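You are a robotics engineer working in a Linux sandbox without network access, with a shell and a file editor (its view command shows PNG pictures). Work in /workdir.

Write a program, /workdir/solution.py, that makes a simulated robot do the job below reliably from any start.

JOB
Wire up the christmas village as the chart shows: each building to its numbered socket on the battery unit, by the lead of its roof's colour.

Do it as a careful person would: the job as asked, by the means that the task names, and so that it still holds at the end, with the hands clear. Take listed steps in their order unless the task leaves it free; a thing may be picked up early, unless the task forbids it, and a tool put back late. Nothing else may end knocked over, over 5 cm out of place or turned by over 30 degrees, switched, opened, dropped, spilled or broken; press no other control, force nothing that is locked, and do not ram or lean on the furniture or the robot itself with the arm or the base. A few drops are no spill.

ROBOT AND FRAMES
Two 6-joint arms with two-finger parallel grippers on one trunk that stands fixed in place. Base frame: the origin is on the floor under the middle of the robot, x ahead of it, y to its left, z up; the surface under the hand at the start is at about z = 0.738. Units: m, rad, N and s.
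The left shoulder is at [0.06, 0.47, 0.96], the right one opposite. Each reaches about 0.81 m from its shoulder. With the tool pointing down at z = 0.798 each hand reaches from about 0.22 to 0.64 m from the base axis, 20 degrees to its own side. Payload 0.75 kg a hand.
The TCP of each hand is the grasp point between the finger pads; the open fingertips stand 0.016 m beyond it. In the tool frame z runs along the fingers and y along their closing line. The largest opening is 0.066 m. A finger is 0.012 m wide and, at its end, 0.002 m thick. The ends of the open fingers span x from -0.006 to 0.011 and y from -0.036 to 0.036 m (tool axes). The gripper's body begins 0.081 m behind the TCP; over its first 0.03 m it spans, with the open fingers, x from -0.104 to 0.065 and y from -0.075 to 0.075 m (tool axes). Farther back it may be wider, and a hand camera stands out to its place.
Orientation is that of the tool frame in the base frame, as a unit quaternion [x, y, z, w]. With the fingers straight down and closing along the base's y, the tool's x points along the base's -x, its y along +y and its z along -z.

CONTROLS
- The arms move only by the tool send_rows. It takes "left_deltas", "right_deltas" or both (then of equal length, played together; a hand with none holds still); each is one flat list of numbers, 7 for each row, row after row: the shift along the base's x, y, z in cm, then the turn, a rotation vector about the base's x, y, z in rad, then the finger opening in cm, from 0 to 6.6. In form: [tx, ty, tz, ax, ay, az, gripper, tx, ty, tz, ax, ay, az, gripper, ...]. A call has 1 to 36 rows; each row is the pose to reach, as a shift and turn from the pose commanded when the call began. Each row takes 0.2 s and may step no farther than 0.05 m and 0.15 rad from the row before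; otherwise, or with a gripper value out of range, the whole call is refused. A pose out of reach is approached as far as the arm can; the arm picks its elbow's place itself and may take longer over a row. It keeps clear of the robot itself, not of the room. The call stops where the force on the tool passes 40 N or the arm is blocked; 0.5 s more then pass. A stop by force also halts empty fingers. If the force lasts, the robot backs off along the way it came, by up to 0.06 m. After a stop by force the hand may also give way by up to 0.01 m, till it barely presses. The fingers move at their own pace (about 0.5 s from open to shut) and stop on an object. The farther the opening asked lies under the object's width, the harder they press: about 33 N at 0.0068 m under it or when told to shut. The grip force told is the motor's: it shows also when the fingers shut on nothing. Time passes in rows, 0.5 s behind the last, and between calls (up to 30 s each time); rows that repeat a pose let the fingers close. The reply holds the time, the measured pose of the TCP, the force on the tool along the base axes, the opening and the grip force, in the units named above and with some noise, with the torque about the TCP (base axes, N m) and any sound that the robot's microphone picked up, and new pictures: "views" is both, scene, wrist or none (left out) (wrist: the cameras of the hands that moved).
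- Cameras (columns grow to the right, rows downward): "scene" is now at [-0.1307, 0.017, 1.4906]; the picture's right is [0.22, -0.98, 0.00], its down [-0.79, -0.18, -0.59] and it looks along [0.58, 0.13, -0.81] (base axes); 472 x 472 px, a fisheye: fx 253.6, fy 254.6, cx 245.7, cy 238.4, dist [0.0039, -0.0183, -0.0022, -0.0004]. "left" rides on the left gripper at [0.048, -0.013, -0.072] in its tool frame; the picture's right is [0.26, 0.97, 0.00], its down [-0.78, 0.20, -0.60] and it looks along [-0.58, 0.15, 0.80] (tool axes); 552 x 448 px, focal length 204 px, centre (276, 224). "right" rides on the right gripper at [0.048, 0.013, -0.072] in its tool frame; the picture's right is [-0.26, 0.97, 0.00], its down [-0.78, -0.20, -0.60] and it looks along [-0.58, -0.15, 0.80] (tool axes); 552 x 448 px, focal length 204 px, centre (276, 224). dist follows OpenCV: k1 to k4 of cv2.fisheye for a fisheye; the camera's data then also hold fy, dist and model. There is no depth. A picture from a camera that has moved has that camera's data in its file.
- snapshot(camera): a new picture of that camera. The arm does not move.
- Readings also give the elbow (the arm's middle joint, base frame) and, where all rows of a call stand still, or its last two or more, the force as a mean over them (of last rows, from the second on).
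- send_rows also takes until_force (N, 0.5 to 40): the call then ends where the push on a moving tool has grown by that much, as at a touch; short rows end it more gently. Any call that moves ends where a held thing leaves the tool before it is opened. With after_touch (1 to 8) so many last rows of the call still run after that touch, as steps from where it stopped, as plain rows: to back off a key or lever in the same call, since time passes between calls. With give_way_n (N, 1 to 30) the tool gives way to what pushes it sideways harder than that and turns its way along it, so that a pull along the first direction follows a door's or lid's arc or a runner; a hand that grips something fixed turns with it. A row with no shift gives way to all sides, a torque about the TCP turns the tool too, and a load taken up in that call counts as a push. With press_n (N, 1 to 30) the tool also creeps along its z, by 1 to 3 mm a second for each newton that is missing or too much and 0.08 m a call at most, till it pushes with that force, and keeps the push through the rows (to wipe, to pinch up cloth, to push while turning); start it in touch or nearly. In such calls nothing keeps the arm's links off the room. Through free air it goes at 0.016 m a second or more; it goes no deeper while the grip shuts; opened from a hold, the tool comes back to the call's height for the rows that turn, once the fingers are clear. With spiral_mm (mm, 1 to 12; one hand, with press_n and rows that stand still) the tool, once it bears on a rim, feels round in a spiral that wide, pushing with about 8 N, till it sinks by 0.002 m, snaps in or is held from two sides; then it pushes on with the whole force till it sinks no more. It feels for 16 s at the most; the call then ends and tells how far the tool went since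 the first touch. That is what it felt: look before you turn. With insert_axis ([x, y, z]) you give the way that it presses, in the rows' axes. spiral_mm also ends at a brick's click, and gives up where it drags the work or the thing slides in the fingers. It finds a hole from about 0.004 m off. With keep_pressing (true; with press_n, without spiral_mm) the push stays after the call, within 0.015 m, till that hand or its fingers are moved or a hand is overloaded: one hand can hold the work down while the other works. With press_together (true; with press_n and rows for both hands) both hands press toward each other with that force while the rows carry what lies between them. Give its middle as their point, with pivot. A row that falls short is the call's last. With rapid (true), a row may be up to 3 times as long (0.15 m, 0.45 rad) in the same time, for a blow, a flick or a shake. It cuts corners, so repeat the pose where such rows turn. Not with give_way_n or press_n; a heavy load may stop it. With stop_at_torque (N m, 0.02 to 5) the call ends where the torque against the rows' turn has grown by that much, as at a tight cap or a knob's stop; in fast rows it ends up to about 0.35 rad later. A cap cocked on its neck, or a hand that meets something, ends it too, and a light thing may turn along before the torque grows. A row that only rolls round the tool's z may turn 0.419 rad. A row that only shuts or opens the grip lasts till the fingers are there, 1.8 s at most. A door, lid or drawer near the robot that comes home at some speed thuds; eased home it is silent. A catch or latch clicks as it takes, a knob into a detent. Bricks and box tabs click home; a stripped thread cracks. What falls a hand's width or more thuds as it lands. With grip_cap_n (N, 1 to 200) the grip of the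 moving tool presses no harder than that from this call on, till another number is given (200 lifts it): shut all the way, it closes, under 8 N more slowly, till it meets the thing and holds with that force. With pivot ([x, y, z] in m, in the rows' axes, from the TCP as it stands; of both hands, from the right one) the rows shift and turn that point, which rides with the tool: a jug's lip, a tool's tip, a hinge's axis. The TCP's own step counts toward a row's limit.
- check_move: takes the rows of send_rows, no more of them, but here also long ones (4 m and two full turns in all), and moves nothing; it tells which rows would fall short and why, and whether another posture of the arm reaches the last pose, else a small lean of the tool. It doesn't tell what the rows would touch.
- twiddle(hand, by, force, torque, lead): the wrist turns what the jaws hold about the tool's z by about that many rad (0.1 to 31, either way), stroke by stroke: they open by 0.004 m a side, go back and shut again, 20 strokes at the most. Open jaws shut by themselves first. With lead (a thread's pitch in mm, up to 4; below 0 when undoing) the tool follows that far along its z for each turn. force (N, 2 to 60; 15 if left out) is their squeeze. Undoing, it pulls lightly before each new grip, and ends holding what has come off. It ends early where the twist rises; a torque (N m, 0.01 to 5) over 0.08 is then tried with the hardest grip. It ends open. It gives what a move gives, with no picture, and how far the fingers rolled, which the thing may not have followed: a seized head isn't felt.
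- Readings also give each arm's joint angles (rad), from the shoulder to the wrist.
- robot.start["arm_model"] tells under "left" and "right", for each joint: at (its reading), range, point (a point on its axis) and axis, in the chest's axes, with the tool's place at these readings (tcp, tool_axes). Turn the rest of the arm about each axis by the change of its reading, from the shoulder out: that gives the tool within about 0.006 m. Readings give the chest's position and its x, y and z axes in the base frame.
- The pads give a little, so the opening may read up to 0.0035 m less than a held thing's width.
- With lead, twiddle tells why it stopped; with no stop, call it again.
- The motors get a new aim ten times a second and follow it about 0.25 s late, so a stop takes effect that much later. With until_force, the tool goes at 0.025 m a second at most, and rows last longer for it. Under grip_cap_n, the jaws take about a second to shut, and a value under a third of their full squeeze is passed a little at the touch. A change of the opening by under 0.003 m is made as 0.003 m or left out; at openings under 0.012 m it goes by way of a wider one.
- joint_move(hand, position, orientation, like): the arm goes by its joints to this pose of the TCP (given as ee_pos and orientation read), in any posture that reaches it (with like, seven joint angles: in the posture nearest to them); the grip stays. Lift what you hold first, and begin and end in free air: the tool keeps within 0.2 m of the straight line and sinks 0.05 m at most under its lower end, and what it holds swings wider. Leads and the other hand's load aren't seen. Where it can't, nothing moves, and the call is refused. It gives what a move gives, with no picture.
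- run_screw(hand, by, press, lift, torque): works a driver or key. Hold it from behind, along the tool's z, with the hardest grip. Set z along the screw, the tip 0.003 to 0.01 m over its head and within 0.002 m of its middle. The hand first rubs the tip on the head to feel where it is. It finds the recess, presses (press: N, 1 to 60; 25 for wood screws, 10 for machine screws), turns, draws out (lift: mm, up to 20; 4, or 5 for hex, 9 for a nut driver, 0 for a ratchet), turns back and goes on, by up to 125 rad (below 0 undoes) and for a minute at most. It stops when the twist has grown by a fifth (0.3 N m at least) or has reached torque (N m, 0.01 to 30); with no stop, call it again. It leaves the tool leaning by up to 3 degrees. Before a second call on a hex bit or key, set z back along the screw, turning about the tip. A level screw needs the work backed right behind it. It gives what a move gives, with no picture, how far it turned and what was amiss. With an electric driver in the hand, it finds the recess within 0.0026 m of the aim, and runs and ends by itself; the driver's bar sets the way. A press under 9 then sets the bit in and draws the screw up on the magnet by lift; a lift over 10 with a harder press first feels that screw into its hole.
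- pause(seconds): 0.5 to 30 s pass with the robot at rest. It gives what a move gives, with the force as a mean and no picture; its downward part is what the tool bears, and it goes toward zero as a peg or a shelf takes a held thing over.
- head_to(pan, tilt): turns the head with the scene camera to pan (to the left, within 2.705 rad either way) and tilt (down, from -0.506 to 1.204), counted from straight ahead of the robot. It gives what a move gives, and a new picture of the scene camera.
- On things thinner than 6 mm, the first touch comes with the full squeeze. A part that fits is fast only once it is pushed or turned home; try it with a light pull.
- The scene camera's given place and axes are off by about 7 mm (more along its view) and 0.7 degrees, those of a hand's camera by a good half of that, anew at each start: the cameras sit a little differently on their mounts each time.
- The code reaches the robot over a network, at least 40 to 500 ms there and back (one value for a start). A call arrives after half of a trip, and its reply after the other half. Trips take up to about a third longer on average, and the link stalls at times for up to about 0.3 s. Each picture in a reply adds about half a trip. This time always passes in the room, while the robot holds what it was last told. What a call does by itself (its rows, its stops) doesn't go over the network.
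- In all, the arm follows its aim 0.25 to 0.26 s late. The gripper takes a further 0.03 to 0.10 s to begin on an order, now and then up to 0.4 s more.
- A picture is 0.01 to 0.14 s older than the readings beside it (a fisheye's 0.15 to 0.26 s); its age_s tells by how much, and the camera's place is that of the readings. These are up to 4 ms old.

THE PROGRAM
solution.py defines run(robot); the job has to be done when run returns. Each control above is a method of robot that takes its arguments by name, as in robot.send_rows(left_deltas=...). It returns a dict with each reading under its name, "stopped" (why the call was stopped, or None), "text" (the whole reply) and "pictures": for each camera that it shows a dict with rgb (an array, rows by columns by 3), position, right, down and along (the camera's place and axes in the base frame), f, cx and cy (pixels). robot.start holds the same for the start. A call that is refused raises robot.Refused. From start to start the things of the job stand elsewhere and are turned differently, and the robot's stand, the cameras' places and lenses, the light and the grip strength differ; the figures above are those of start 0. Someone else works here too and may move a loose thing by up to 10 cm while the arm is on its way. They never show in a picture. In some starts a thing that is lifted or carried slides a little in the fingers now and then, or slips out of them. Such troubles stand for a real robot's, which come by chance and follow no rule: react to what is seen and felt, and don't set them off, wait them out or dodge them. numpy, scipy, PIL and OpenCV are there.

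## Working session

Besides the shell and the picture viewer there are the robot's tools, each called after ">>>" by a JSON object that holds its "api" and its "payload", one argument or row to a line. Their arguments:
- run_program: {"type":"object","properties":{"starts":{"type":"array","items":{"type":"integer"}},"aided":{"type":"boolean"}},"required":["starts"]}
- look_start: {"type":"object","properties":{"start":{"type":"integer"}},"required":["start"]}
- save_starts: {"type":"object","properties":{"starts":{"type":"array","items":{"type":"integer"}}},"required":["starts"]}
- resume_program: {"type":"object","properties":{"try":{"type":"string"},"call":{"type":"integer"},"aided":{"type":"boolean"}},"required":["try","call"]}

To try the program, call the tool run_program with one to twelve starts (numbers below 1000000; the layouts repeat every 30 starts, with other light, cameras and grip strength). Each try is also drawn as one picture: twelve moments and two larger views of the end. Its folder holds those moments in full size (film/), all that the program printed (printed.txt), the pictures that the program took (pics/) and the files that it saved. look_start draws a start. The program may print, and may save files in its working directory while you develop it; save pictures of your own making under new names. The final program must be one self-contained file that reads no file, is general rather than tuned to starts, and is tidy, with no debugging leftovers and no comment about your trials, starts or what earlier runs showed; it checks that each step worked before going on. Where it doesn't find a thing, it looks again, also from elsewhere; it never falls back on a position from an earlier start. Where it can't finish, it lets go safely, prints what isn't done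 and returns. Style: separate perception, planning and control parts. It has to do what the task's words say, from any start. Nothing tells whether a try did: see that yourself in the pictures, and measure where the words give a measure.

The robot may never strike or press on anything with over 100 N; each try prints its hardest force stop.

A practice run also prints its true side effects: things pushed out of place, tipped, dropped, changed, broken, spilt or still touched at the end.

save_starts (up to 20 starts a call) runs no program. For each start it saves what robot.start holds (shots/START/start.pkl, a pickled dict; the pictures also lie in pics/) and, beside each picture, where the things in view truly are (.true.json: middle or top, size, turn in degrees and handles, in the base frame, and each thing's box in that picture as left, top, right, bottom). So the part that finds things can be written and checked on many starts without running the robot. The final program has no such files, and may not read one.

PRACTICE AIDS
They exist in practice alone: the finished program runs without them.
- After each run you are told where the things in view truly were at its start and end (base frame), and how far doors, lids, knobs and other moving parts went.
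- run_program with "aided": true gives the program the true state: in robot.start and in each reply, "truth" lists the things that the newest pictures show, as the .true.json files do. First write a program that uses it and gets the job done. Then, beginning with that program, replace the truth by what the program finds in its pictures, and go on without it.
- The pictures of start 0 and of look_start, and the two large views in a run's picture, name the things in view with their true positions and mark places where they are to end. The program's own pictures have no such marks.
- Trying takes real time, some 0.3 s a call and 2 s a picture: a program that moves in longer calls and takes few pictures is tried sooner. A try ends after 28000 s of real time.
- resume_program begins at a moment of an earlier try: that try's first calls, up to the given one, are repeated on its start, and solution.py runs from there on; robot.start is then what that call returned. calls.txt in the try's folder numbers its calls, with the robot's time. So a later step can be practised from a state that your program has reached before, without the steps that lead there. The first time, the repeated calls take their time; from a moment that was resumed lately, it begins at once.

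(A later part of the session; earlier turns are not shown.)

View /workdir/dev/v/a.png

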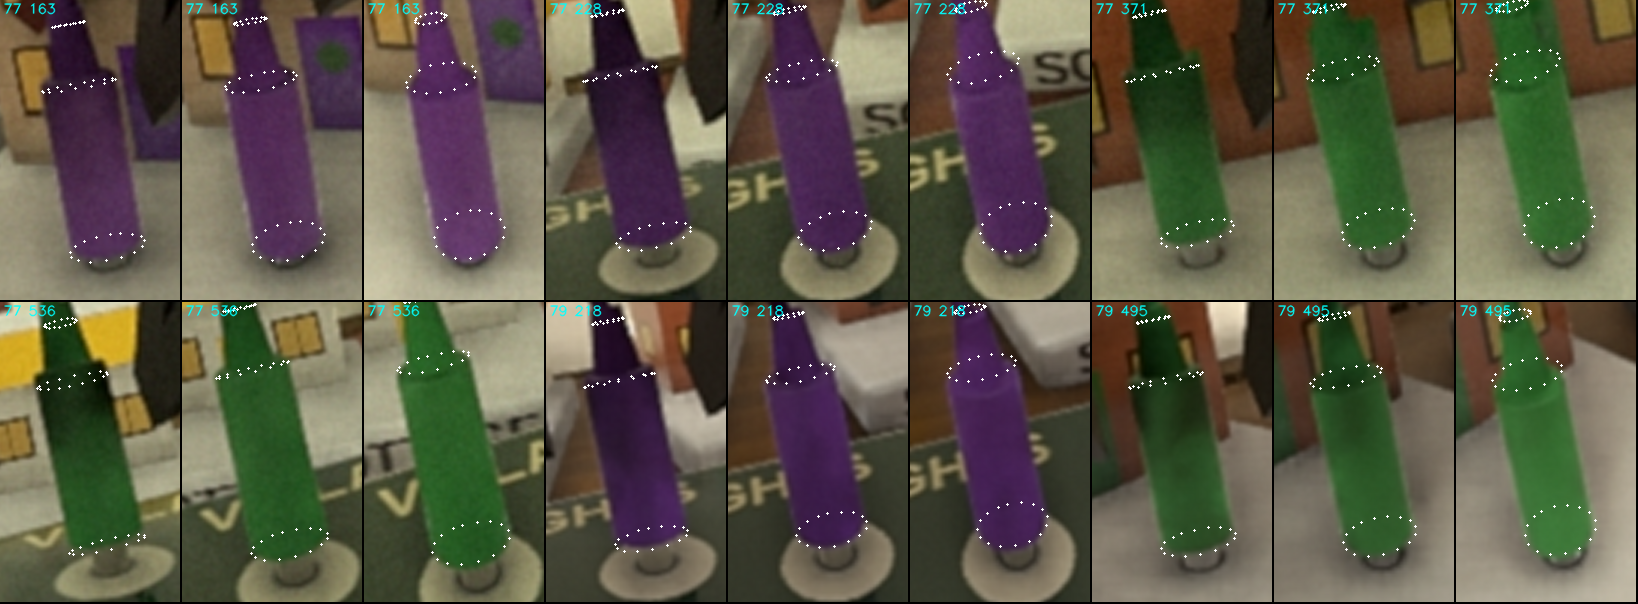

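```bash
cd /workdir && wc -l src/*.py && cat src/00_header.py src/20_model.py src/40_planning.py
```

```text
    18 src/00_header.py
   162 src/10_geometry.py
   166 src/20_model.py
   213 src/30_cameras.py
   100 src/32_unit.py
    84 src/33_buildings.py
   180 src/34_plugs.py
    54 src/34z_cords.py
    65 src/35_sockets.py
   133 src/40_planning.py
   200 src/42_grasps.py
   171 src/50_control.py
   296 src/55_handling.py
   218 src/58_survey.py
    99 src/60_job.py
  2159 total
"""Wire up the christmas village as its chart shows.

The head camera finds the battery unit. Each arm then calibrates its joints and its camera on
the unit's markings, and the hand cameras read the chart and find the buildings and the plugs.
Every lead goes into its building first and into its numbered socket afterwards.

Parts: geometry, models, perception, planning, control, the job. Units: m, rad, N.
"""
from collections import Counter
from contextlib import suppress
from dataclasses import dataclass, field, replace
from functools import cached_property, lru_cache, partial
from itertools import combinations, product

import cv2
import numpy as np
from scipy.optimize import least_squares
from scipy.spatial.transform import Rotation
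# ----------------------------------------------------------------------------
# Models of the hand and of the things
# ----------------------------------------------------------------------------

TABLE_GUESS = 0.74                          # only to begin the search for the true height
SOCKETS = 6
SOCKET_PITCH = 0.04
RING_RADIUS, HOLE_RADIUS = 0.0092, 0.0035
DIGIT_OFFSET = -0.029                       # from a socket toward the unit's front
UNIT_HEIGHT, BASE_HEIGHT, HOUSE_HEIGHT, CHART_HEIGHT = 0.036, 0.018, 0.16, 0.3
CHART_SLOPE = np.radians(55)
PLUG_RADIUS, BODY_HALF, PLUG_HALF = 0.006, 0.013, 0.023     # pin and cord sleeve end at PLUG_HALF
COLOURS = {"red": (0.95, 0.29, 0.28), "orange": (1.1, 0.65, 0.35), "yellow": (1.15, 1.08, 0.48),
           "green": (0.4, 0.74, 0.42), "blue": (0.38, 0.57, 0.94), "purple": (0.62, 0.4, 0.78)}   # shares of white
WIDE_OPEN = 0.066

# Cross-sections in the tool frame: z, x from, x to, y from, y to (fingers: y from the pad).
FINGER = np.array([[0.0155, -0.0015, 0.0085, 0, 0.002], [-0.042, -0.0135, 0.022, 0, 0.023],
                   [-0.055, -0.016, 0.030, 0, 0.027], [-0.081, -0.010, 0.024, 0, 0.027]])
HAND_PARTS = [[[-0.081, -0.030, 0.035, -0.075, 0.075], [-0.115, -0.030, 0.035, -0.075, 0.075]],
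              [[-0.095, -0.103, -0.030, -0.022, 0.022], [-0.135, -0.118, -0.030, -0.022, 0.022]],
              [[-0.070, 0.040, 0.056, -0.028, 0.028], [-0.082, 0.035, 0.067, -0.028, 0.028],
               [-0.100, 0.035, 0.060, -0.028, 0.028]],
              [[-0.115, -0.050, 0.035, -0.035, 0.035], [-0.235, -0.055, 0.035, -0.035, 0.035]]]


def finger_sections(opening, side):
    return np.c_[FINGER[:, :3], side * (FINGER[:, 3:] + opening / 2)]


def outline_points(sections, step):
    """Points all over the skin of a body that is given by rectangular cross-sections."""
    def spread(a, b):
        return np.linspace(a, b, 2 + int(np.max(np.abs(b - a)) / step))

    sections, points = np.array(sections), []
    for near, far in zip(sections, sections[1:]):
        for z, x0, x1, y0, y1 in spread(near, far):
            points += [(x, y, z) for x in spread(x0, x1) for y in spread(y0, y1)
                       if x in (x0, x1) or y in (y0, y1) or z == sections[0, 0]]
    return np.array(points)


@lru_cache(maxsize=None)
def hand_points(opening):
    fingers = [outline_points(finger_sections(opening, side), 0.008) for side in (1, -1)]
    return np.vstack(fingers + [outline_points(part, 0.018) for part in HAND_PARTS])


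@dataclass
class Block:
    """An upright obstacle: its extent along x and y of a level frame, and its top's height."""
    frame: Pose
    x: tuple
    y: tuple
    top: float

    def beside(self, points):
        local = self.frame.to_local(points)[..., :2]
        return np.maximum([self.x[0], self.y[0]] - local, local - [self.x[1], self.y[1]])

    def covers(self, points, margin=0.0):
        return self.beside(points).max(-1) < margin

    def distance(self, points):
        gaps = np.concatenate([self.beside(points), points[..., 2:] - self.top], -1)
        return np.linalg.norm(np.maximum(gaps, 0), axis=-1) + np.minimum(gaps.max(-1), 0)


def socket_places():
    """The sockets in the battery unit's frame (x to its back, y to its left), number 1 first."""
    return np.outer((SOCKETS - 1) / 2 - np.arange(SOCKETS), [0, SOCKET_PITCH, 0])


@dataclass(eq=False)
class Plug:
    colour: str
    middle: np.ndarray
    axis: np.ndarray                                # toward the pin
    score: float = 0.0
    seen_from: np.ndarray = field(default=None, repr=False)

    def carried(self, frame):
        """The plug in the outer frame, where it is given in this one."""
        return Plug(self.colour, frame.to_world(self.middle), frame.R @ self.axis, self.score)

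    @property
    def tip(self):
        return self.middle + PLUG_HALF * self.axis

    def block(self):
        return Block(Pose.level(self.middle, yaw_of(self.axis)), (-0.02, 0.02), (-0.004, 0.004), self.middle[2] + 0.004)


@dataclass(frozen=True)
class End:
    """One of the twelve connections to make."""
    colour: str
    at_unit: bool

    def __str__(self):
        return f"{self.colour} lead at the {'battery unit' if self.at_unit else 'building'}"


@dataclass
class Village:
    """What is known of the things on the table."""
    table: float = TABLE_GUESS
    unit: Pose = None                               # on top, in the middle of the row of sockets
    face: np.ndarray = None                         # the markings on the unit's top
    buildings: dict = field(default_factory=dict)   # by colour: at the socket, x toward the house
    chart: list = None                              # the colour for each of the unit's sockets
    loose: list = field(default_factory=list)       # plugs, as they were last seen lying
    cords: np.ndarray = field(default_factory=lambda: np.zeros((0, 3)))    # places at which cords were last seen
    seated: set = field(default_factory=set)        # ends
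    unsnapped: set = field(default_factory=set)     # those of them that were not heard to go home

    def socket(self, end):
        if end.at_unit:
            return self.unit * Pose(socket_places()[self.chart.index(end.colour)])
        return self.buildings[end.colour]

    def side(self, colour):
        """1 for the buildings in the left half of the row, -1 for the others."""
        return 1 if self.buildings[colour].p[1] > np.median([frame.p[1] for frame in self.buildings.values()]) else -1

    def plugs(self, colour, least=0.0):
        """The two likeliest loose plugs of a colour, as far as they have this score."""
        return sorted((plug for plug in self.loose if plug.colour == colour and plug.score >= least),
                      key=lambda plug: -plug.score)[:2]

    def flats(self):
        """What a plug can lie on."""
        return [Block(self.unit, (-1, 1), (-1, 1), self.table),
                Block(self.unit, (-0.044, 0.036), (-0.125, 0.125), self.table + UNIT_HEIGHT),
                *(Block(frame, (-0.022, 0.102), (-0.05, 0.05), self.table + BASE_HEIGHT)
                  for frame in self.buildings.values())]

    def flat_under(self, place):
        return max((flat for flat in self.flats() if flat.covers(place)), key=lambda flat: flat.top)

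    def lying(self, plug):
        """The plug set level on what is under it, or None if it hangs or leans."""
        height = self.flat_under(plug.middle).top + PLUG_RADIUS
        if plug.middle[2] > height + 0.007 or abs(plug.axis[2]) > 0.3:
            return None
        return Plug(plug.colour, np.r_[plug.middle[:2], height], heading(yaw_of(plug.axis)), plug.score)

    def uprights(self):
        """The houses, the seated plugs and the chart."""
        row = Pose([np.median([frame.p[0] for frame in self.buildings.values()]), 0, 0])
        sockets = [self.socket(end) for end in self.seated]
        width = (-PLUG_RADIUS, PLUG_RADIUS)
        return [*(Block(frame, (0.03, 0.102), (-0.046, 0.046), self.table + HOUSE_HEIGHT)
                  for frame in self.buildings.values()),
                *(Block(socket, width, width, socket.p[2] + BODY_HALF + PLUG_HALF) for socket in sockets),
                Block(row, (0.15, 1), (-1, 1), self.table + CHART_HEIGHT)]

    def blocks(self):
        """All obstacles; until the buildings are found, generous steps over where they may be."""
        if self.buildings:
            return self.flats() + self.uprights()
        ahead = Pose([self.unit.p[0] if self.unit else 0.4, 0, 0])
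        return [Block(ahead, (-1, 1), (-1, 1), self.table + 0.07),
                Block(ahead, (0.06, 1), (-1, 1), self.table + HOUSE_HEIGHT + 0.01),
                Block(ahead, (0.22, 1), (-1, 1), self.table + CHART_HEIGHT)]
# ----------------------------------------------------------------------------
# Planning: postures, routes and places to look from
# ----------------------------------------------------------------------------

JOINT_MARGIN = 0.1
MOST_STRETCH = 0.596
LEAST_BEND = 0.25                           # rows can't follow a wrist that is nearly straight
FOREARM_RADIUS = 0.045
OVER_CORDS = 0.145                          # the height at which a held plug passes over arched cords
GAZE = unit([0.0, -0.62, 1.0])              # in the camera's frame, into the part free of fingers


class Planner:
    """Chooses one arm's motions among the known obstacles. Postures are true joint angles."""

    def __init__(self, arm, village):
        self.arm, self.village, self.kinematics = arm, village, arm.kinematics
        shoulder = Pose(self.kinematics.shoulder)
        self.body = [Block(shoulder, (-1, 0.123), (-2, 2), shoulder.p[2] - 0.128),      # the plate under the arms
                     Block(shoulder, (-0.1, 0.1), (-0.11, 0.11), shoulder.p[2] + 0.04)]

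    def margin(self, q):
        return self.kinematics.margin(q - self.arm.calibration.offsets)

    def postures(self, pose, any_bend=False):
        return [q for q in self.kinematics.postures(pose) if self.margin(q) > JOINT_MARGIN
                and (any_bend or q[4] > LEAST_BEND) and self.kinematics.stretch(pose) < MOST_STRETCH]

    def clearance(self, q, opening, blocks):
        """The least distance of the hand and the forearm from the obstacles."""
        tool, _, places = self.kinematics.chain(q)
        hand, forearm = tool.to_world(hand_points(opening)), np.linspace(places[2], places[3], 10)
        points = np.vstack([hand, forearm])
        radii = np.r_[np.zeros(len(hand)), np.full(len(forearm), FOREARM_RADIUS)]
        lowest = (points[:, 2] - radii).min()
        read = self.kinematics.forward(q - self.arm.calibration.offsets).to_world(hand_points(opening))
        return min([(block.distance(points) - radii).min() for block in blocks if block.top > lowest - 0.05]
                   + [2 * block.distance(read).min() for block in self.body] + [0.05])

    def legs(self, start, goal, stray, depth=4):
        """Postures between which even joint motion keeps the TCP near the straight line."""
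        forward = self.kinematics.forward
        middle = (forward(start).p + forward(goal).p) / 2
        off = forward((start + goal) / 2).p - middle
        if depth == 0 or (np.linalg.norm(off) < stray and off[2] > -0.03):
            return [goal]
        halfway = self.kinematics.placed(middle, (start + goal)[3:] / 2)
        return self.legs(start, halfway, stray, depth - 1) + self.legs(halfway, goal, stray, depth - 1)

    def way_out(self):
        """The poses by which the hand leaves its work.

        A camera that hangs under the hand would hook arched cords on going back, so it first rises ahead of them.
        """
        tool = self.arm.pose
        along = heading(yaw_of(tool.R[:, 2]))
        if tool.R[2, 0] > 0:
            return [tool.shifted(0.025 * UP - 0.05 * tool.R[:, 2])]
        ahead = np.clip(MOST_STRETCH + 0.004 - self.kinematics.stretch(tool), 0, 0.012)
        return [tool.shifted(on * along + up * UP)
                for on, up in ((ahead / 2, 0.012), (ahead, 0.02), (ahead, 0.065), (-0.025, 0.115))]

    def route(self, goal, held):
        """A clear way from the present posture; with a plug in the hand it keeps near the straight line."""
        start, blocks, opening = self.arm.posture, self.village.blocks(), self.arm.opening
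        stray, room = (0.03, 0.04) if held else (0.1, 0.03)
        ends = [(self.kinematics.forward(q).p, q[3:]) for q in (start, goal)]
        wanted = min(room, *(self.clearance(q, opening, blocks) - 0.003 for q in (start, goal)))
        lowest = self.village.table + OVER_CORDS
        heights = [lowest, *(max(lowest, *(place[2] for place, _ in ends)) + np.array([0.01, 0.04, 0.08, 0.13, 0.2])), 0]
        best = (-np.inf, None)
        for height, share in product(heights, (1, 0.3)):
            stops = [start, *(self.kinematics.placed(np.r_[place[:2], height], wrist)
                              for place, wrist in ends if height > place[2] + 0.01), goal]
            path = [q for a, b in zip(stops, stops[1:]) for q in self.legs(a, b, stray * share)]
            swept = np.vstack([np.linspace(a, b, 2 + int(effort(a, b) / 0.12)) for a, b in zip([start] + path, path)])
            clearance = min(self.clearance(q, opening, blocks) for q in swept[1:])
            if min(map(self.margin, path)) < 0.02:
                continue
            if clearance >= wanted:
                return path
            best = max(best, (clearance, path), key=lambda option: option[0])
        return best[1] if best[0] > min(0, wanted) else None

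    def rest_posture(self):
        """Fingers down, close before the shoulder: clear of the table, the other arm and the head's view."""
        place = self.kinematics.shoulder + [0.24, 0.03 * SIDE[self.arm.hand], 0.09]
        return self.kinematics.postures(Pose(place, frame_from(-UP, -heading(0))))[0]

    def viewpoints(self, points, directions, distances, any_bend=False):
        """Postures from which the open hand's camera sees all the points."""
        target, blocks, mount = np.mean(points, 0), self.village.blocks(), self.arm.mount
        free, aimed = self.arm.free_pixels(WIDE_OPEN), frame_from(GAZE, np.array([1.0, 0, 0])).T
        found = []
        for direction, distance, spin in product(directions, distances, np.radians(np.arange(0, 360, 30))):
            axes = frame_from(direction, heading(0.1)) @ turn(UP * spin) @ aimed
            camera = Pose(target - direction * distance, axes)
            tool = camera * mount.inverse()
            pixels = self.arm.lens.pixels(camera.to_local(points)).astype(int)
            if tool.R[2, 2] > -0.15 or (pixels < 8).any() or (pixels >= self.arm.lens.size - 8).any():
                continue
            if free[pixels[:, 1], pixels[:, 0]].all() and self.in_front(tool):
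                found += [q for q in self.postures(tool, any_bend) if self.clearance(q, WIDE_OPEN, blocks) > 0.02]
        return found

    def in_front(self, tool):
        """Whether the hand and wrist keep well away from the robot's own trunk and shoulder."""
        ends = np.array([tool.p, tool.p - tool.R[:, 2] * WRIST_TO_TCP]) - self.kinematics.shoulder
        return ends[:, 0].min() > 0.08 and np.linalg.norm(ends[:, :2], axis=1).min() > 0.2


def looking_down(azimuths, dips):
    """Directions of view for all pairs of these angles, given in degrees."""
    return [heading(a) * np.cos(d) - UP * np.sin(d) for a, d in product(np.radians(azimuths), np.radians(dips))]


def effort(a, b):
    """About how long it takes from one posture to another."""
    return float(np.linalg.norm((a - b) * [2, 2, 2, 1, 1, 1]))


def varied(postures, start, count):
    """Some postures that differ as much as can be, in an order that makes a short tour."""
    weighted = np.array(postures) * [3, 3, 3, 1, 1.5, 0.7]
    chosen = [int(np.argmin([effort(q, start) for q in postures]))]
    while len(chosen) < min(count, len(postures)):
        chosen.append(int(np.linalg.norm(weighted[:, None] - weighted[chosen], axis=-1).min(1).argmax()))
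    tour = [start] + [postures[i] for i in chosen]
    for _, (i, j) in product(range(4), combinations(range(1, len(tour) + 1), 2)):
        other = tour[:i] + tour[i:j][::-1] + tour[j:]
        if sum(map(effort, other, other[1:])) < sum(map(effort, tour, tour[1:])):
            tour = other
    return tour[1:]
```

```bash
cd /workdir && cat src/50_control.py src/55_handling.py
```

```text
# ----------------------------------------------------------------------------
# Control: one arm
# ----------------------------------------------------------------------------

class Setback(Exception):
    """A step did not work out; the job may try it another way."""


# By how much a joint's aim has to lead it: against the weight (per metre of lever), and against friction.
SAG = np.array([0, 0.041, 0.032, 0.075, 0.065, 0])
FRICTION = np.array([0.0045, -0.001, 0.007, 0.002, 0.001, 0.005])
LOAD_FRICTION = np.array([0, 0.028, 0, 0.02, 0.01, 0])
COMPLIANCE = np.array([0.009, 0.0042, 0.0044, 0.014, 0.0125, 0.09])     # and against a torque, per N m
CIRCLING = (0.6, 1, 1, 1, 1, 1, 1, 0.8, 0.6, 0.3)
ROW_SHIFT, ROW_TURN, ROWS_PER_CALL = 0.048, 0.145, 36


class Arm:
    """Moves one arm through true postures, and keeps track of what its motors aim at."""

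    def __init__(self, robot, hand):
        self.robot, self.hand = robot, hand
        self.kinematics = Kinematics(hand, robot.start["arm_model"][hand], robot.start["chest position"])
        self.calibration = Calibration(self.kinematics)
        self.snapped = False
        self.note(robot.start)
        picture = robot.start["pictures"][hand]
        self.lens, self.nominal_mount = Lens(picture), self.read.inverse() * camera_pose(picture)
        self.opening = WIDE_OPEN
        self.aim, self.aim_known = self.read, True

    def note(self, reply):
        self.reply = reply
        self.snapped |= "snap" in str(reply.get("heard"))
        self.angles = np.array(self.reading("joint angles"))[JOINTS]
        self.read = Pose(self.reading("ee_pos"), Rotation.from_quat(self.reading("orientation")).as_matrix())

    def reading(self, name):
        return self.reply[f"{self.hand}_{name}"]

    @property
    def posture(self):
        return self.angles + self.calibration.offsets

    @property
    def pose(self):
        return self.calibration.true(self.angles, self.read)

    @property
    def mount(self):
        return self.nominal_mount * self.calibration.mount

    def free_pixels(self, opening):
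        return self.lens.free_of_fingers(self.mount, opening)

    def look(self):
        picture = self.robot.snapshot(camera=self.hand)["pictures"][self.hand]
        return View(picture, self.calibration, self.angles, self.free_pixels(self.reading("grip_width")))

    def lag(self, angles):
        """The lead that holds each joint, and how much more it takes to move it."""
        tool = self.kinematics.forward(angles)
        levers = self.kinematics.jacobian(angles, tool.p - 0.1 * tool.R[:, 2])[2]
        return SAG * levers, FRICTION + LOAD_FRICTION * abs(levers)

    def strain(self, force):
        """The lead of each joint that makes the fingertips push with this force."""
        return COMPLIANCE * (force @ self.kinematics.jacobian(self.angles, self.read.to_world(FINGERTIP)))

    def send(self, aims):
        """Play aims for the motors, split into rows and calls of allowed length."""
        rows = []
        for a, b in zip([self.aim] + aims, aims):
            steps = 1 + int(max(np.linalg.norm(b.p - a.p) / ROW_SHIFT,
                                np.linalg.norm(rotvec_of(b.R @ a.R.T)) / ROW_TURN))
            rows += [a.toward(b, (i + 1) / steps) for i in range(steps)]
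        for first in range(0, len(rows), ROWS_PER_CALL):
            part = rows[first:first + ROWS_PER_CALL]
            deltas = [[*100 * (row.p - self.aim.p), *rotvec_of(row.R @ self.aim.R.T), 100 * self.opening] for row in part]
            self.note(self.robot.send_rows(**{f"{self.hand}_deltas": np.round(deltas, 6).ravel().tolist()}))
            self.aim = part[-1]
            self.check_arrival()

    def check_arrival(self):
        trouble = self.reply["stopped"] or next((key for key in self.reply if "out of reach" in key), None)
        if trouble:
            NOTE("TROUBLE", trouble, self.reading("contact_force"))
            self.aim, self.aim_known = self.kinematics.forward(self.angles + self.lag(self.angles)[0]), False
            raise Setback(f"the {self.hand} arm did not arrive: {trouble}")

    def leading(self, angles, direction):
        sag, friction = self.lag(angles)
        return angles + sag + 0.8 * friction * np.sign(direction)

    def swing(self, angles):
        """Let the robot find its own way by the joints: only so can the wrist bend to its other side."""
        aim = self.kinematics.forward(angles)
        try:
            self.note(self.robot.joint_move(hand=self.hand, position=aim.p.tolist(),
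                                            orientation=Rotation.from_matrix(aim.R).as_quat().tolist(),
                                            like=np.insert(angles, 2, 0).tolist()))
        except self.robot.Refused as refusal:
            raise Setback(f"the {self.hand} arm can't go there: {refusal}") from None
        self.aim, self.aim_known = aim, True
        self.check_arrival()

    def travel(self, path):
        """Go with even joint motion from one posture to the next."""
        stops = [self.angles] + [posture - self.calibration.offsets for posture in path]
        aims = []
        for a, b in zip(stops, stops[1:]):
            if min(abs(a[4]), b[4] * np.sign(a[4])) < LEAST_BEND / 2:
                self.send(aims)
                self.swing(self.leading(b, b - a))
                aims = []
            else:
                aims += [self.kinematics.forward(self.leading(angles, b - a))
                         for angles in np.linspace(a, b, 2 + int(effort(a, b) / 0.16))[1:]]
        self.send(aims)
        if not self.aim_known:
            self.swing(self.leading(stops[-1], stops[-1] - self.angles))
        self.note(self.robot.pause(seconds=0.5))

    def glide(self, goal, pace=0.012):
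        """Go straight to a pose near by, at so many metres a row."""
        start, nearest = self.pose, self.kinematics.nearest
        swing = np.linalg.norm(rotvec_of(goal.R @ start.R.T))
        count = 1 + int(max(np.linalg.norm(goal.p - start.p) / pace, swing / 0.07))
        path = [nearest(start.toward(goal, k / count), self.posture) for k in range(count + 1)]
        if any(q is None for q in path):
            raise Setback(f"it is out of the {self.hand} arm's reach")
        aimed, (sag, friction) = nearest(self.aim, self.angles), self.lag(self.angles)
        lead = np.zeros(6) if aimed is None else np.clip(aimed - self.angles - sag, -1.3 * friction, 1.3 * friction)
        moving, aims = np.ptp(path, axis=0) > 0.0006, []
        for before, q in zip(path, path[1:]):
            angles = self.angles + q - path[0]
            (sag, friction), direction = self.lag(angles), np.sign(q - before)
            lead = np.where(moving, direction * np.maximum(friction, direction * lead), lead)
            aims.append(self.kinematics.forward(angles + sag + lead))
        self.send(aims + aims[-1:] * 2)
        NOTE("  glide", np.round((goal.p - start.p) * 1e3, 1), np.round((self.pose.p - goal.p) * 1e3, 1), self.reading("mean force"), self.reply.get("heard") or "")

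    def bear(self, push, circle=0.0, aside=0.0):
        """Bear down with so many newtons, and with a force aside; a circling aim makes friction let go."""
        (sag, friction), strain = self.lag(self.angles), self.strain(aside - push * UP)
        eased = self.angles + sag + friction * np.sign(np.round(strain / 0.004))
        share = next((share for share in np.arange(1, 0, -0.05) if self.kinematics.margin(eased + share * strain) > 0.005), 0)
        aim = self.kinematics.forward(eased + share * strain)
        self.send([aim.shifted(circle * share * heading(step * np.pi / 3))
                   for step, share in enumerate(CIRCLING) if circle] + [aim] * 3)

    def touch_down(self, goal, within):
        """Lower the hand to about a pose, in small steps, till it rests lightly on something."""
        self.glide(goal.shifted(within * UP), 0.005)
        for _ in range(3 + int(2 * within / 0.003)):
            height = self.pose.p[2]
            self.glide(Pose(np.r_[goal.p[:2], height - 0.003], goal.R), 0.002)
            if self.reading("mean force")[2] > 4.5 or height - self.pose.p[2] < 0.001:
                height = self.pose.p[2]
                give = self.kinematics.jacobian(self.angles, self.read.p)[2] @ self.strain(UP)
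                self.bear(0.0055 / give)
                if height - self.pose.p[2] < 0.0023:
                    return
        raise Setback(f"the {self.hand} hand felt nothing under it")

    def grip(self, opening):
        self.opening = opening
        self.send([self.aim] * 3)

    def holds_plug(self):
        return self.opening == 0 and abs(self.reading("grip_width") - 0.0108) < 0.002
# ----------------------------------------------------------------------------
# Control: one hand at work
# ----------------------------------------------------------------------------

# Where the pin is while the hole is looked at: before, over and beside it. The last three are for when cords hide it.
SIGHTING_STATIONS = [(0.04, 0.06, 0), (0, 0.045, 0), (0, 0.012, 0), (0.015, 0.03, 0), (0, 0.06, 0.02), (0, 0.06, -0.02)]
SLEEVE_AT = 0.018                           # from a plug's middle
PINCH_DEPTH = 0.0185                        # so far below a sleeve a held pin would end when the fingertips pinch it
CORD_CELLS = 18                             # how much of a held plug's portrait a cord covers at least
RIGHTING = 2000                             # N for each metre that the pushing hand has drifted


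class Hand:
    """Looks at things with one arm, takes plugs, lays them down and plugs them in."""

    def __init__(self, arm, village):
        self.arm, self.village = arm, village
        self.planner = PlugPlanner(arm, village)
        self.grasp = self.held = self.origin = None       # the held plug: in the tool's frame, and as it lay
        self.parked = False
        self.middles_seen = [0.0]           # where, between the fingers, the camera has shown held plugs

    def go(self, posture):
        path = self.planner.route(posture, self.held)
        if path is None:
            raise Setback(f"there is no clear way for the {self.arm.hand} arm")
        self.parked = False
        self.arm.travel(path)
        NOTE(" go", self.arm.hand, len(path), np.round(np.degrees(posture)))

    def begin(self, option):
        self.planner.tried.append(option.posture)
        self.go(option.posture)

    def park(self):
        if not self.parked:
            self.go(self.planner.rest_posture())
            self.parked = True

    def look_at(self, points, directions, distances):
        """A view of all these points, or None."""
        postures = self.planner.viewpoints(points, directions, distances)
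        if not postures:
            return None
        self.go(min(postures, key=lambda q: effort(q, self.arm.posture)))
        if self.arm.opening != WIDE_OPEN:
            self.arm.grip(WIDE_OPEN)
        return self.arm.look()

    def pick(self, plug, option):
        arm, grasp, crossed = self.arm, option.move, False
        NOTE("PICK", arm.hand, plug, np.degrees([grasp.dip, grasp.skew, grasp.lean]), option.cost)
        arm.grip(grasp.opening)
        self.begin(option)
        if self.village.lying(plug):
            plug, crossed = self.come_down_on(plug, grasp)
        else:
            for up in (0.018, 0.004, 0):
                arm.glide(grasp.pose(plug, 0, up), 0.006)
        arm.grip(0)
        NOTE("  shut", arm.reading("grip_width"), arm.reading("finger_force"), np.round((arm.pose.p - grasp.pose(plug).p) * 1e3, 1))
        if not arm.holds_plug():
            KEEP("miss", arm.look(), plug=plug)
            raise Setback(f"the fingers did not get the {plug.colour} plug alone")
        self.grasp = Grasp(np.arctan2(-arm.pose.R[2, 2], arm.pose.R[2, 0]), 0, grasp.sense)
        self.held, self.origin = self.grasp.held(plug.colour), plug
        if crossed and self.planner.can_slide(plug, grasp, 0.035):
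            arm.glide(grasp.pose(plug, 0.035, 0.008), 0.006)
        arm.glide(grasp.way(plug)[0])
        view = arm.look()
        self.check_grip(view)
        if self.carries_cord(view):
            self.origin = replace(plug, middle=plug.middle - 0.06 * plug.axis)
            raise Setback(f"a cord has come along with the {plug.colour} plug")

    def carries_cord(self, view):
        """Whether a cord shows at the held plug, and stays there as the hand moves aside."""
        arm = self.arm
        suspect = cords_on(view, self.held.carried(arm.pose))
        if suspect.sum() > CORD_CELLS:
            _, across, along = arm.pose.R.T
            arm.glide(arm.pose.shifted(-0.015 * np.sign(across[0]) * across - 0.018 * along))
            view = arm.look()
            NOTE("  SUSPECT", suspect.sum())
            suspect = (mean_over(suspect, np.ones((3, 3))) > 0.1) & cords_on(view, self.held.carried(arm.pose))
            NOTE("  then", suspect.sum())
        return suspect.sum() > CORD_CELLS

    def come_down_on(self, plug, grasp):
        """Set the open fingers down round a lying plug; gives that as last seen, and whether cords cross it."""
        arm = self.arm
        view = arm.look()
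        found = refind_plug(view, plug)
        KEEP("pick", view, plug=plug, found=found)
        if found is None:
            raise Setback(f"the {plug.colour} plug is not where it was seen")
        cords = cords_beside(view, Pose.level(found.middle + 0.004 * UP, yaw_of(grasp.sense * found.axis)))
        back = self.planner.run_up(found, grasp, cords)
        NOTE("  SHOVEL" if back else "  refound", back, np.round((found.middle - plug.middle) * 1e3, 1), round(found.score, 2), np.round(cords[::3] * 1e3))
        arm.glide(grasp.pose(found, back, 0.018))
        plug = refind_plug(arm.look(), found) or found
        if back:
            arm.touch_down(grasp.pose(plug, back), 0.005)
            rest = arm.pose.p[2] - grasp.pose(plug).p[2]
            arm.glide(grasp.pose(plug, 0, rest + 0.003), 0.004)
            arm.touch_down(grasp.pose(plug, 0, rest), 0.003)
        else:
            arm.touch_down(grasp.pose(plug), 0.005)
        return plug, np.any(abs(cords) < PLUG_HALF)

    def check_grip(self, view):
        if not self.arm.holds_plug():
            KEEP("lost", view)
            raise Setback(f"the {self.held.colour} plug slipped")
        self.held = held_plug(view, self.arm.mount, self.held)
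        self.middles_seen.append(self.held.middle[1])
        self.held.middle[1] = np.median(self.middles_seen)
        NOTE("  held", np.round(self.held.middle * 1e3, 1), round(np.degrees(np.arctan2(self.held.axis[0], self.held.axis[2])), 1), round(self.held.score, 2))
        KEEP("held", view, held=self.held, pose=self.arm.pose)

    def lay(self, taker):
        """Put the held plug down where that hand can take it."""
        arm = self.arm
        plug, option = self.planner.laying(self.origin, self.grasp, taker.planner)
        if plug is None:
            raise Setback("there is no room to lay the plug down")
        NOTE("LAY", arm.hand, plug)
        self.begin(option)
        arm.glide(option.move.pose(plug, 0, 0.018))
        arm.touch_down(option.move.pose(plug), 0.005)
        self.village.loose.insert(0, plug)
        self.let_go()
        return plug

    def let_go(self):
        arm = self.arm
        arm.bear(0)
        arm.grip(RELEASE_OPENING)
        self.held = None
        self.withdraw()

    def withdraw(self):
        for pose in self.planner.way_out():
            self.arm.glide(pose)

    def recover(self):
        """After a setback: put down what is held, get clear of the work, and shun the move that failed."""
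        self.planner.failed += self.planner.tried[-1:]
        with suppress(Setback):
            if self.held and self.arm.holds_plug():
                if self.arm.pose.R[2, 0] < 0:
                    self.withdraw()
                self.lay(self)
                return
        with suppress(Setback):
            if not self.parked:
                self.let_go()

    def plug_in(self, end):
        arm = self.arm
        insertion, view = self.approach(end)
        hole = self.close_in(insertion, self.village.socket(end).p, view)
        arm.snapped = False
        for ahead in (-0.0014, -0.0034, 0.001):
            if self.enter(insertion, hole + ahead * heading(insertion.azimuth)):
                break
            arm.bear(0)
            arm.glide(arm.pose.shifted(0.008 * UP), 0.004)
            self.check_grip(arm.look())
        else:
            raise Setback("the pin did not find the socket")
        with suppress(Setback):
            self.seat(insertion, hole)
        self.let_go()
        view = arm.look()
        KEEP("seated", view, hole=hole, end=end)
        if not (arm.snapped or plug_stands_in(view, hole, end.colour)) or shows_empty(view, hole):
            raise Setback("the plug did not stay in its socket")
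        self.village.seated.add(end)
        if not arm.snapped:
            self.village.unsnapped.add(end)

    def approach(self, end):
        """Bring the plug before its socket, also if that has been moved; gives the insertion and a view."""
        for _ in range(3):
            option = cheapest(self.planner.insertions(self.held, self.village.socket(end), 1.15), self.arm.posture)
            if option is None:
                break
            NOTE("INSERT", end, self.village.socket(end).p, round(np.degrees(option.move.azimuth)), option.cost)
            self.begin(option)
            view = self.arm.look()
            if follow_socket(view, self.village, end) < 2 * NOTABLE_SHIFT:
                return option.move, view
            NOTE("MOVED", end)
        raise Setback(f"the {self.arm.hand} hand can't bring the plug to its socket")

    def close_in(self, insertion, hole, view):
        """Bring the pin near the hole, looking at both on the way, and from aside if need be; gives the hole's place."""
        arm, rays, level = self.arm, [], hole[2]
        across = heading(insertion.azimuth + np.pi / 2)
        for count, (back, up, aside) in enumerate(SIGHTING_STATIONS):
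            if count:
                arm.glide(insertion.pose(self.held, hole + aside * across, back, up))
                view = arm.look()
            self.check_grip(view)
            seen = sight_hole(view, hole, 0.007 if rays else 0.014)
            KEEP("hole", view, hole=hole, seen=seen)
            if seen is not None:
                rays.append((view.camera.p, seen))
                NOTE("  hole", np.round((seen - hole) * 1e3, 1), np.round(crossing(rays, level) * 1e3, 1))
                hole = crossing(rays, level)
            if count >= 2 and len(rays) >= 2:
                break
        if not rays:
            raise Setback("the socket is not to be seen")
        if count > 2:
            arm.glide(insertion.pose(self.held, hole, 0, 0.03))
            arm.glide(insertion.pose(self.held, hole, 0, 0.012))
        return hole

    def tip_from(self, hole):
        return self.arm.pose.to_world(self.held.tip) - hole

    def enter(self, insertion, hole):
        """Set the pin on the hole and work it in; tells whether it has gone in."""
        arm = self.arm
        for up in (0.007, 0.0045, 0.003, 0.003, 0.003):
            arm.glide(insertion.pose(self.held, hole, 0, up), 0.002)
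            if up <= 0.003 and np.hypot(*self.tip_from(hole)[:2]) < 0.0007:
                break
        if np.hypot(*self.tip_from(hole)[:2]) > 0.006:
            raise Setback("something holds the hand back")
        for up in (0, -0.002, -0.004):
            arm.glide(insertion.pose(self.held, hole, 0, up), 0.0015)
            if self.tip_from(hole)[2] - up > 0.0012:
                break
        touched = self.tip_from(hole)[2]
        for push in (4, 6.5, 9, 9):
            arm.bear(push, 0.002)
            if self.tip_from(hole)[2] < max(-0.0032, touched - 0.003):
                break
        entered = self.tip_from(hole)[2] < max(-0.0022, touched - 0.002)
        NOTE("  ENTER", entered, push, round(touched * 1e3, 1), np.round(self.tip_from(hole) @ turn(UP * insertion.azimuth) * 1e3, 1), _tilt(self))
        KEEP("entered", None, hole=hole, held=self.held, pose=arm.pose, arm=arm.hand, azimuth=insertion.azimuth)
        return entered

    def seat(self, insertion, hole):
        """Push the plug till it snaps home.

        If it slides in the fingers instead, they take it by its sleeve, set it upright and press on its shoulder.
        """
        arm = self.arm
        self.push(0.008)
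        for _ in range(5):
            if arm.snapped:
                return
            self.held = self.grasp.held(self.held.colour)
            plug = self.look_over(insertion, hole)
            if plug is None:
                return
            sleeve = plug.middle - SLEEVE_AT * plug.axis
            for pace in (0.006, 0.002, 0.002):
                arm.glide(insertion.pose(self.held, sleeve, 0, -PINCH_DEPTH), pace)
            arm.grip(0)
            NOTE("  SHOULDER", arm.reading("grip_width"), _tilt(self))
            if angle_between(plug.axis, -UP) > 0.07:
                upright = arm.pose.shifted((plug.tip - sleeve) * [0.9, 0.9, 0])
                for _ in range(2):
                    arm.glide(upright, 0.002)
                NOTE("  righted", arm.reading("grip_width"), _tilt(self))
            if arm.reading("grip_width") > 0.003:
                self.push(0.016)

    def look_over(self, insertion, hole):
        """Let go of a plug that stands in a socket, and look at it on the way up; gives it as it leans, or None."""
        arm, views = self.arm, []
        arm.grip(RELEASE_OPENING)
        for up in (0.005, 0.022, 0.04):
            arm.glide(insertion.pose(self.held, hole, 0, up), 0.006)
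            views.append(arm.look())
            KEEP("over", views[-1], hole=hole, colour=self.held.colour)
        plug = standing_plug(views, hole, self.held.colour)
        NOTE("  STANDS", np.round((plug.middle - hole) * 1e3, 1), np.round(np.degrees(plug.axis[:2]), 1), round(plug.score, 2), _tilt(self))
        return None if plug.score < 0.2 or shows_empty(views[-1], hole) else plug

    def push(self, depth):
        """Push down ever harder, without drifting aside, till the plug snaps in or the hand has sunk so far."""
        arm, start = self.arm, self.arm.pose.p
        for push in range(5, 36, 3):
            drift = arm.pose.p - start
            if arm.snapped or drift[2] < -depth:
                break
            arm.bear(push, aside=np.clip(-RIGHTING * drift * [1, 1, 0], -5, 5))
            NOTE("  press", push, np.round((arm.pose.p - start) * 1e3, 1), arm.reading("mean force"), _tilt(self), arm.reading("grip_width"))
        arm.bear(0)
        NOTE("  HOME", arm.snapped, push - 3, np.round((arm.pose.p - start) * 1e3, 1), _tilt(self))
```

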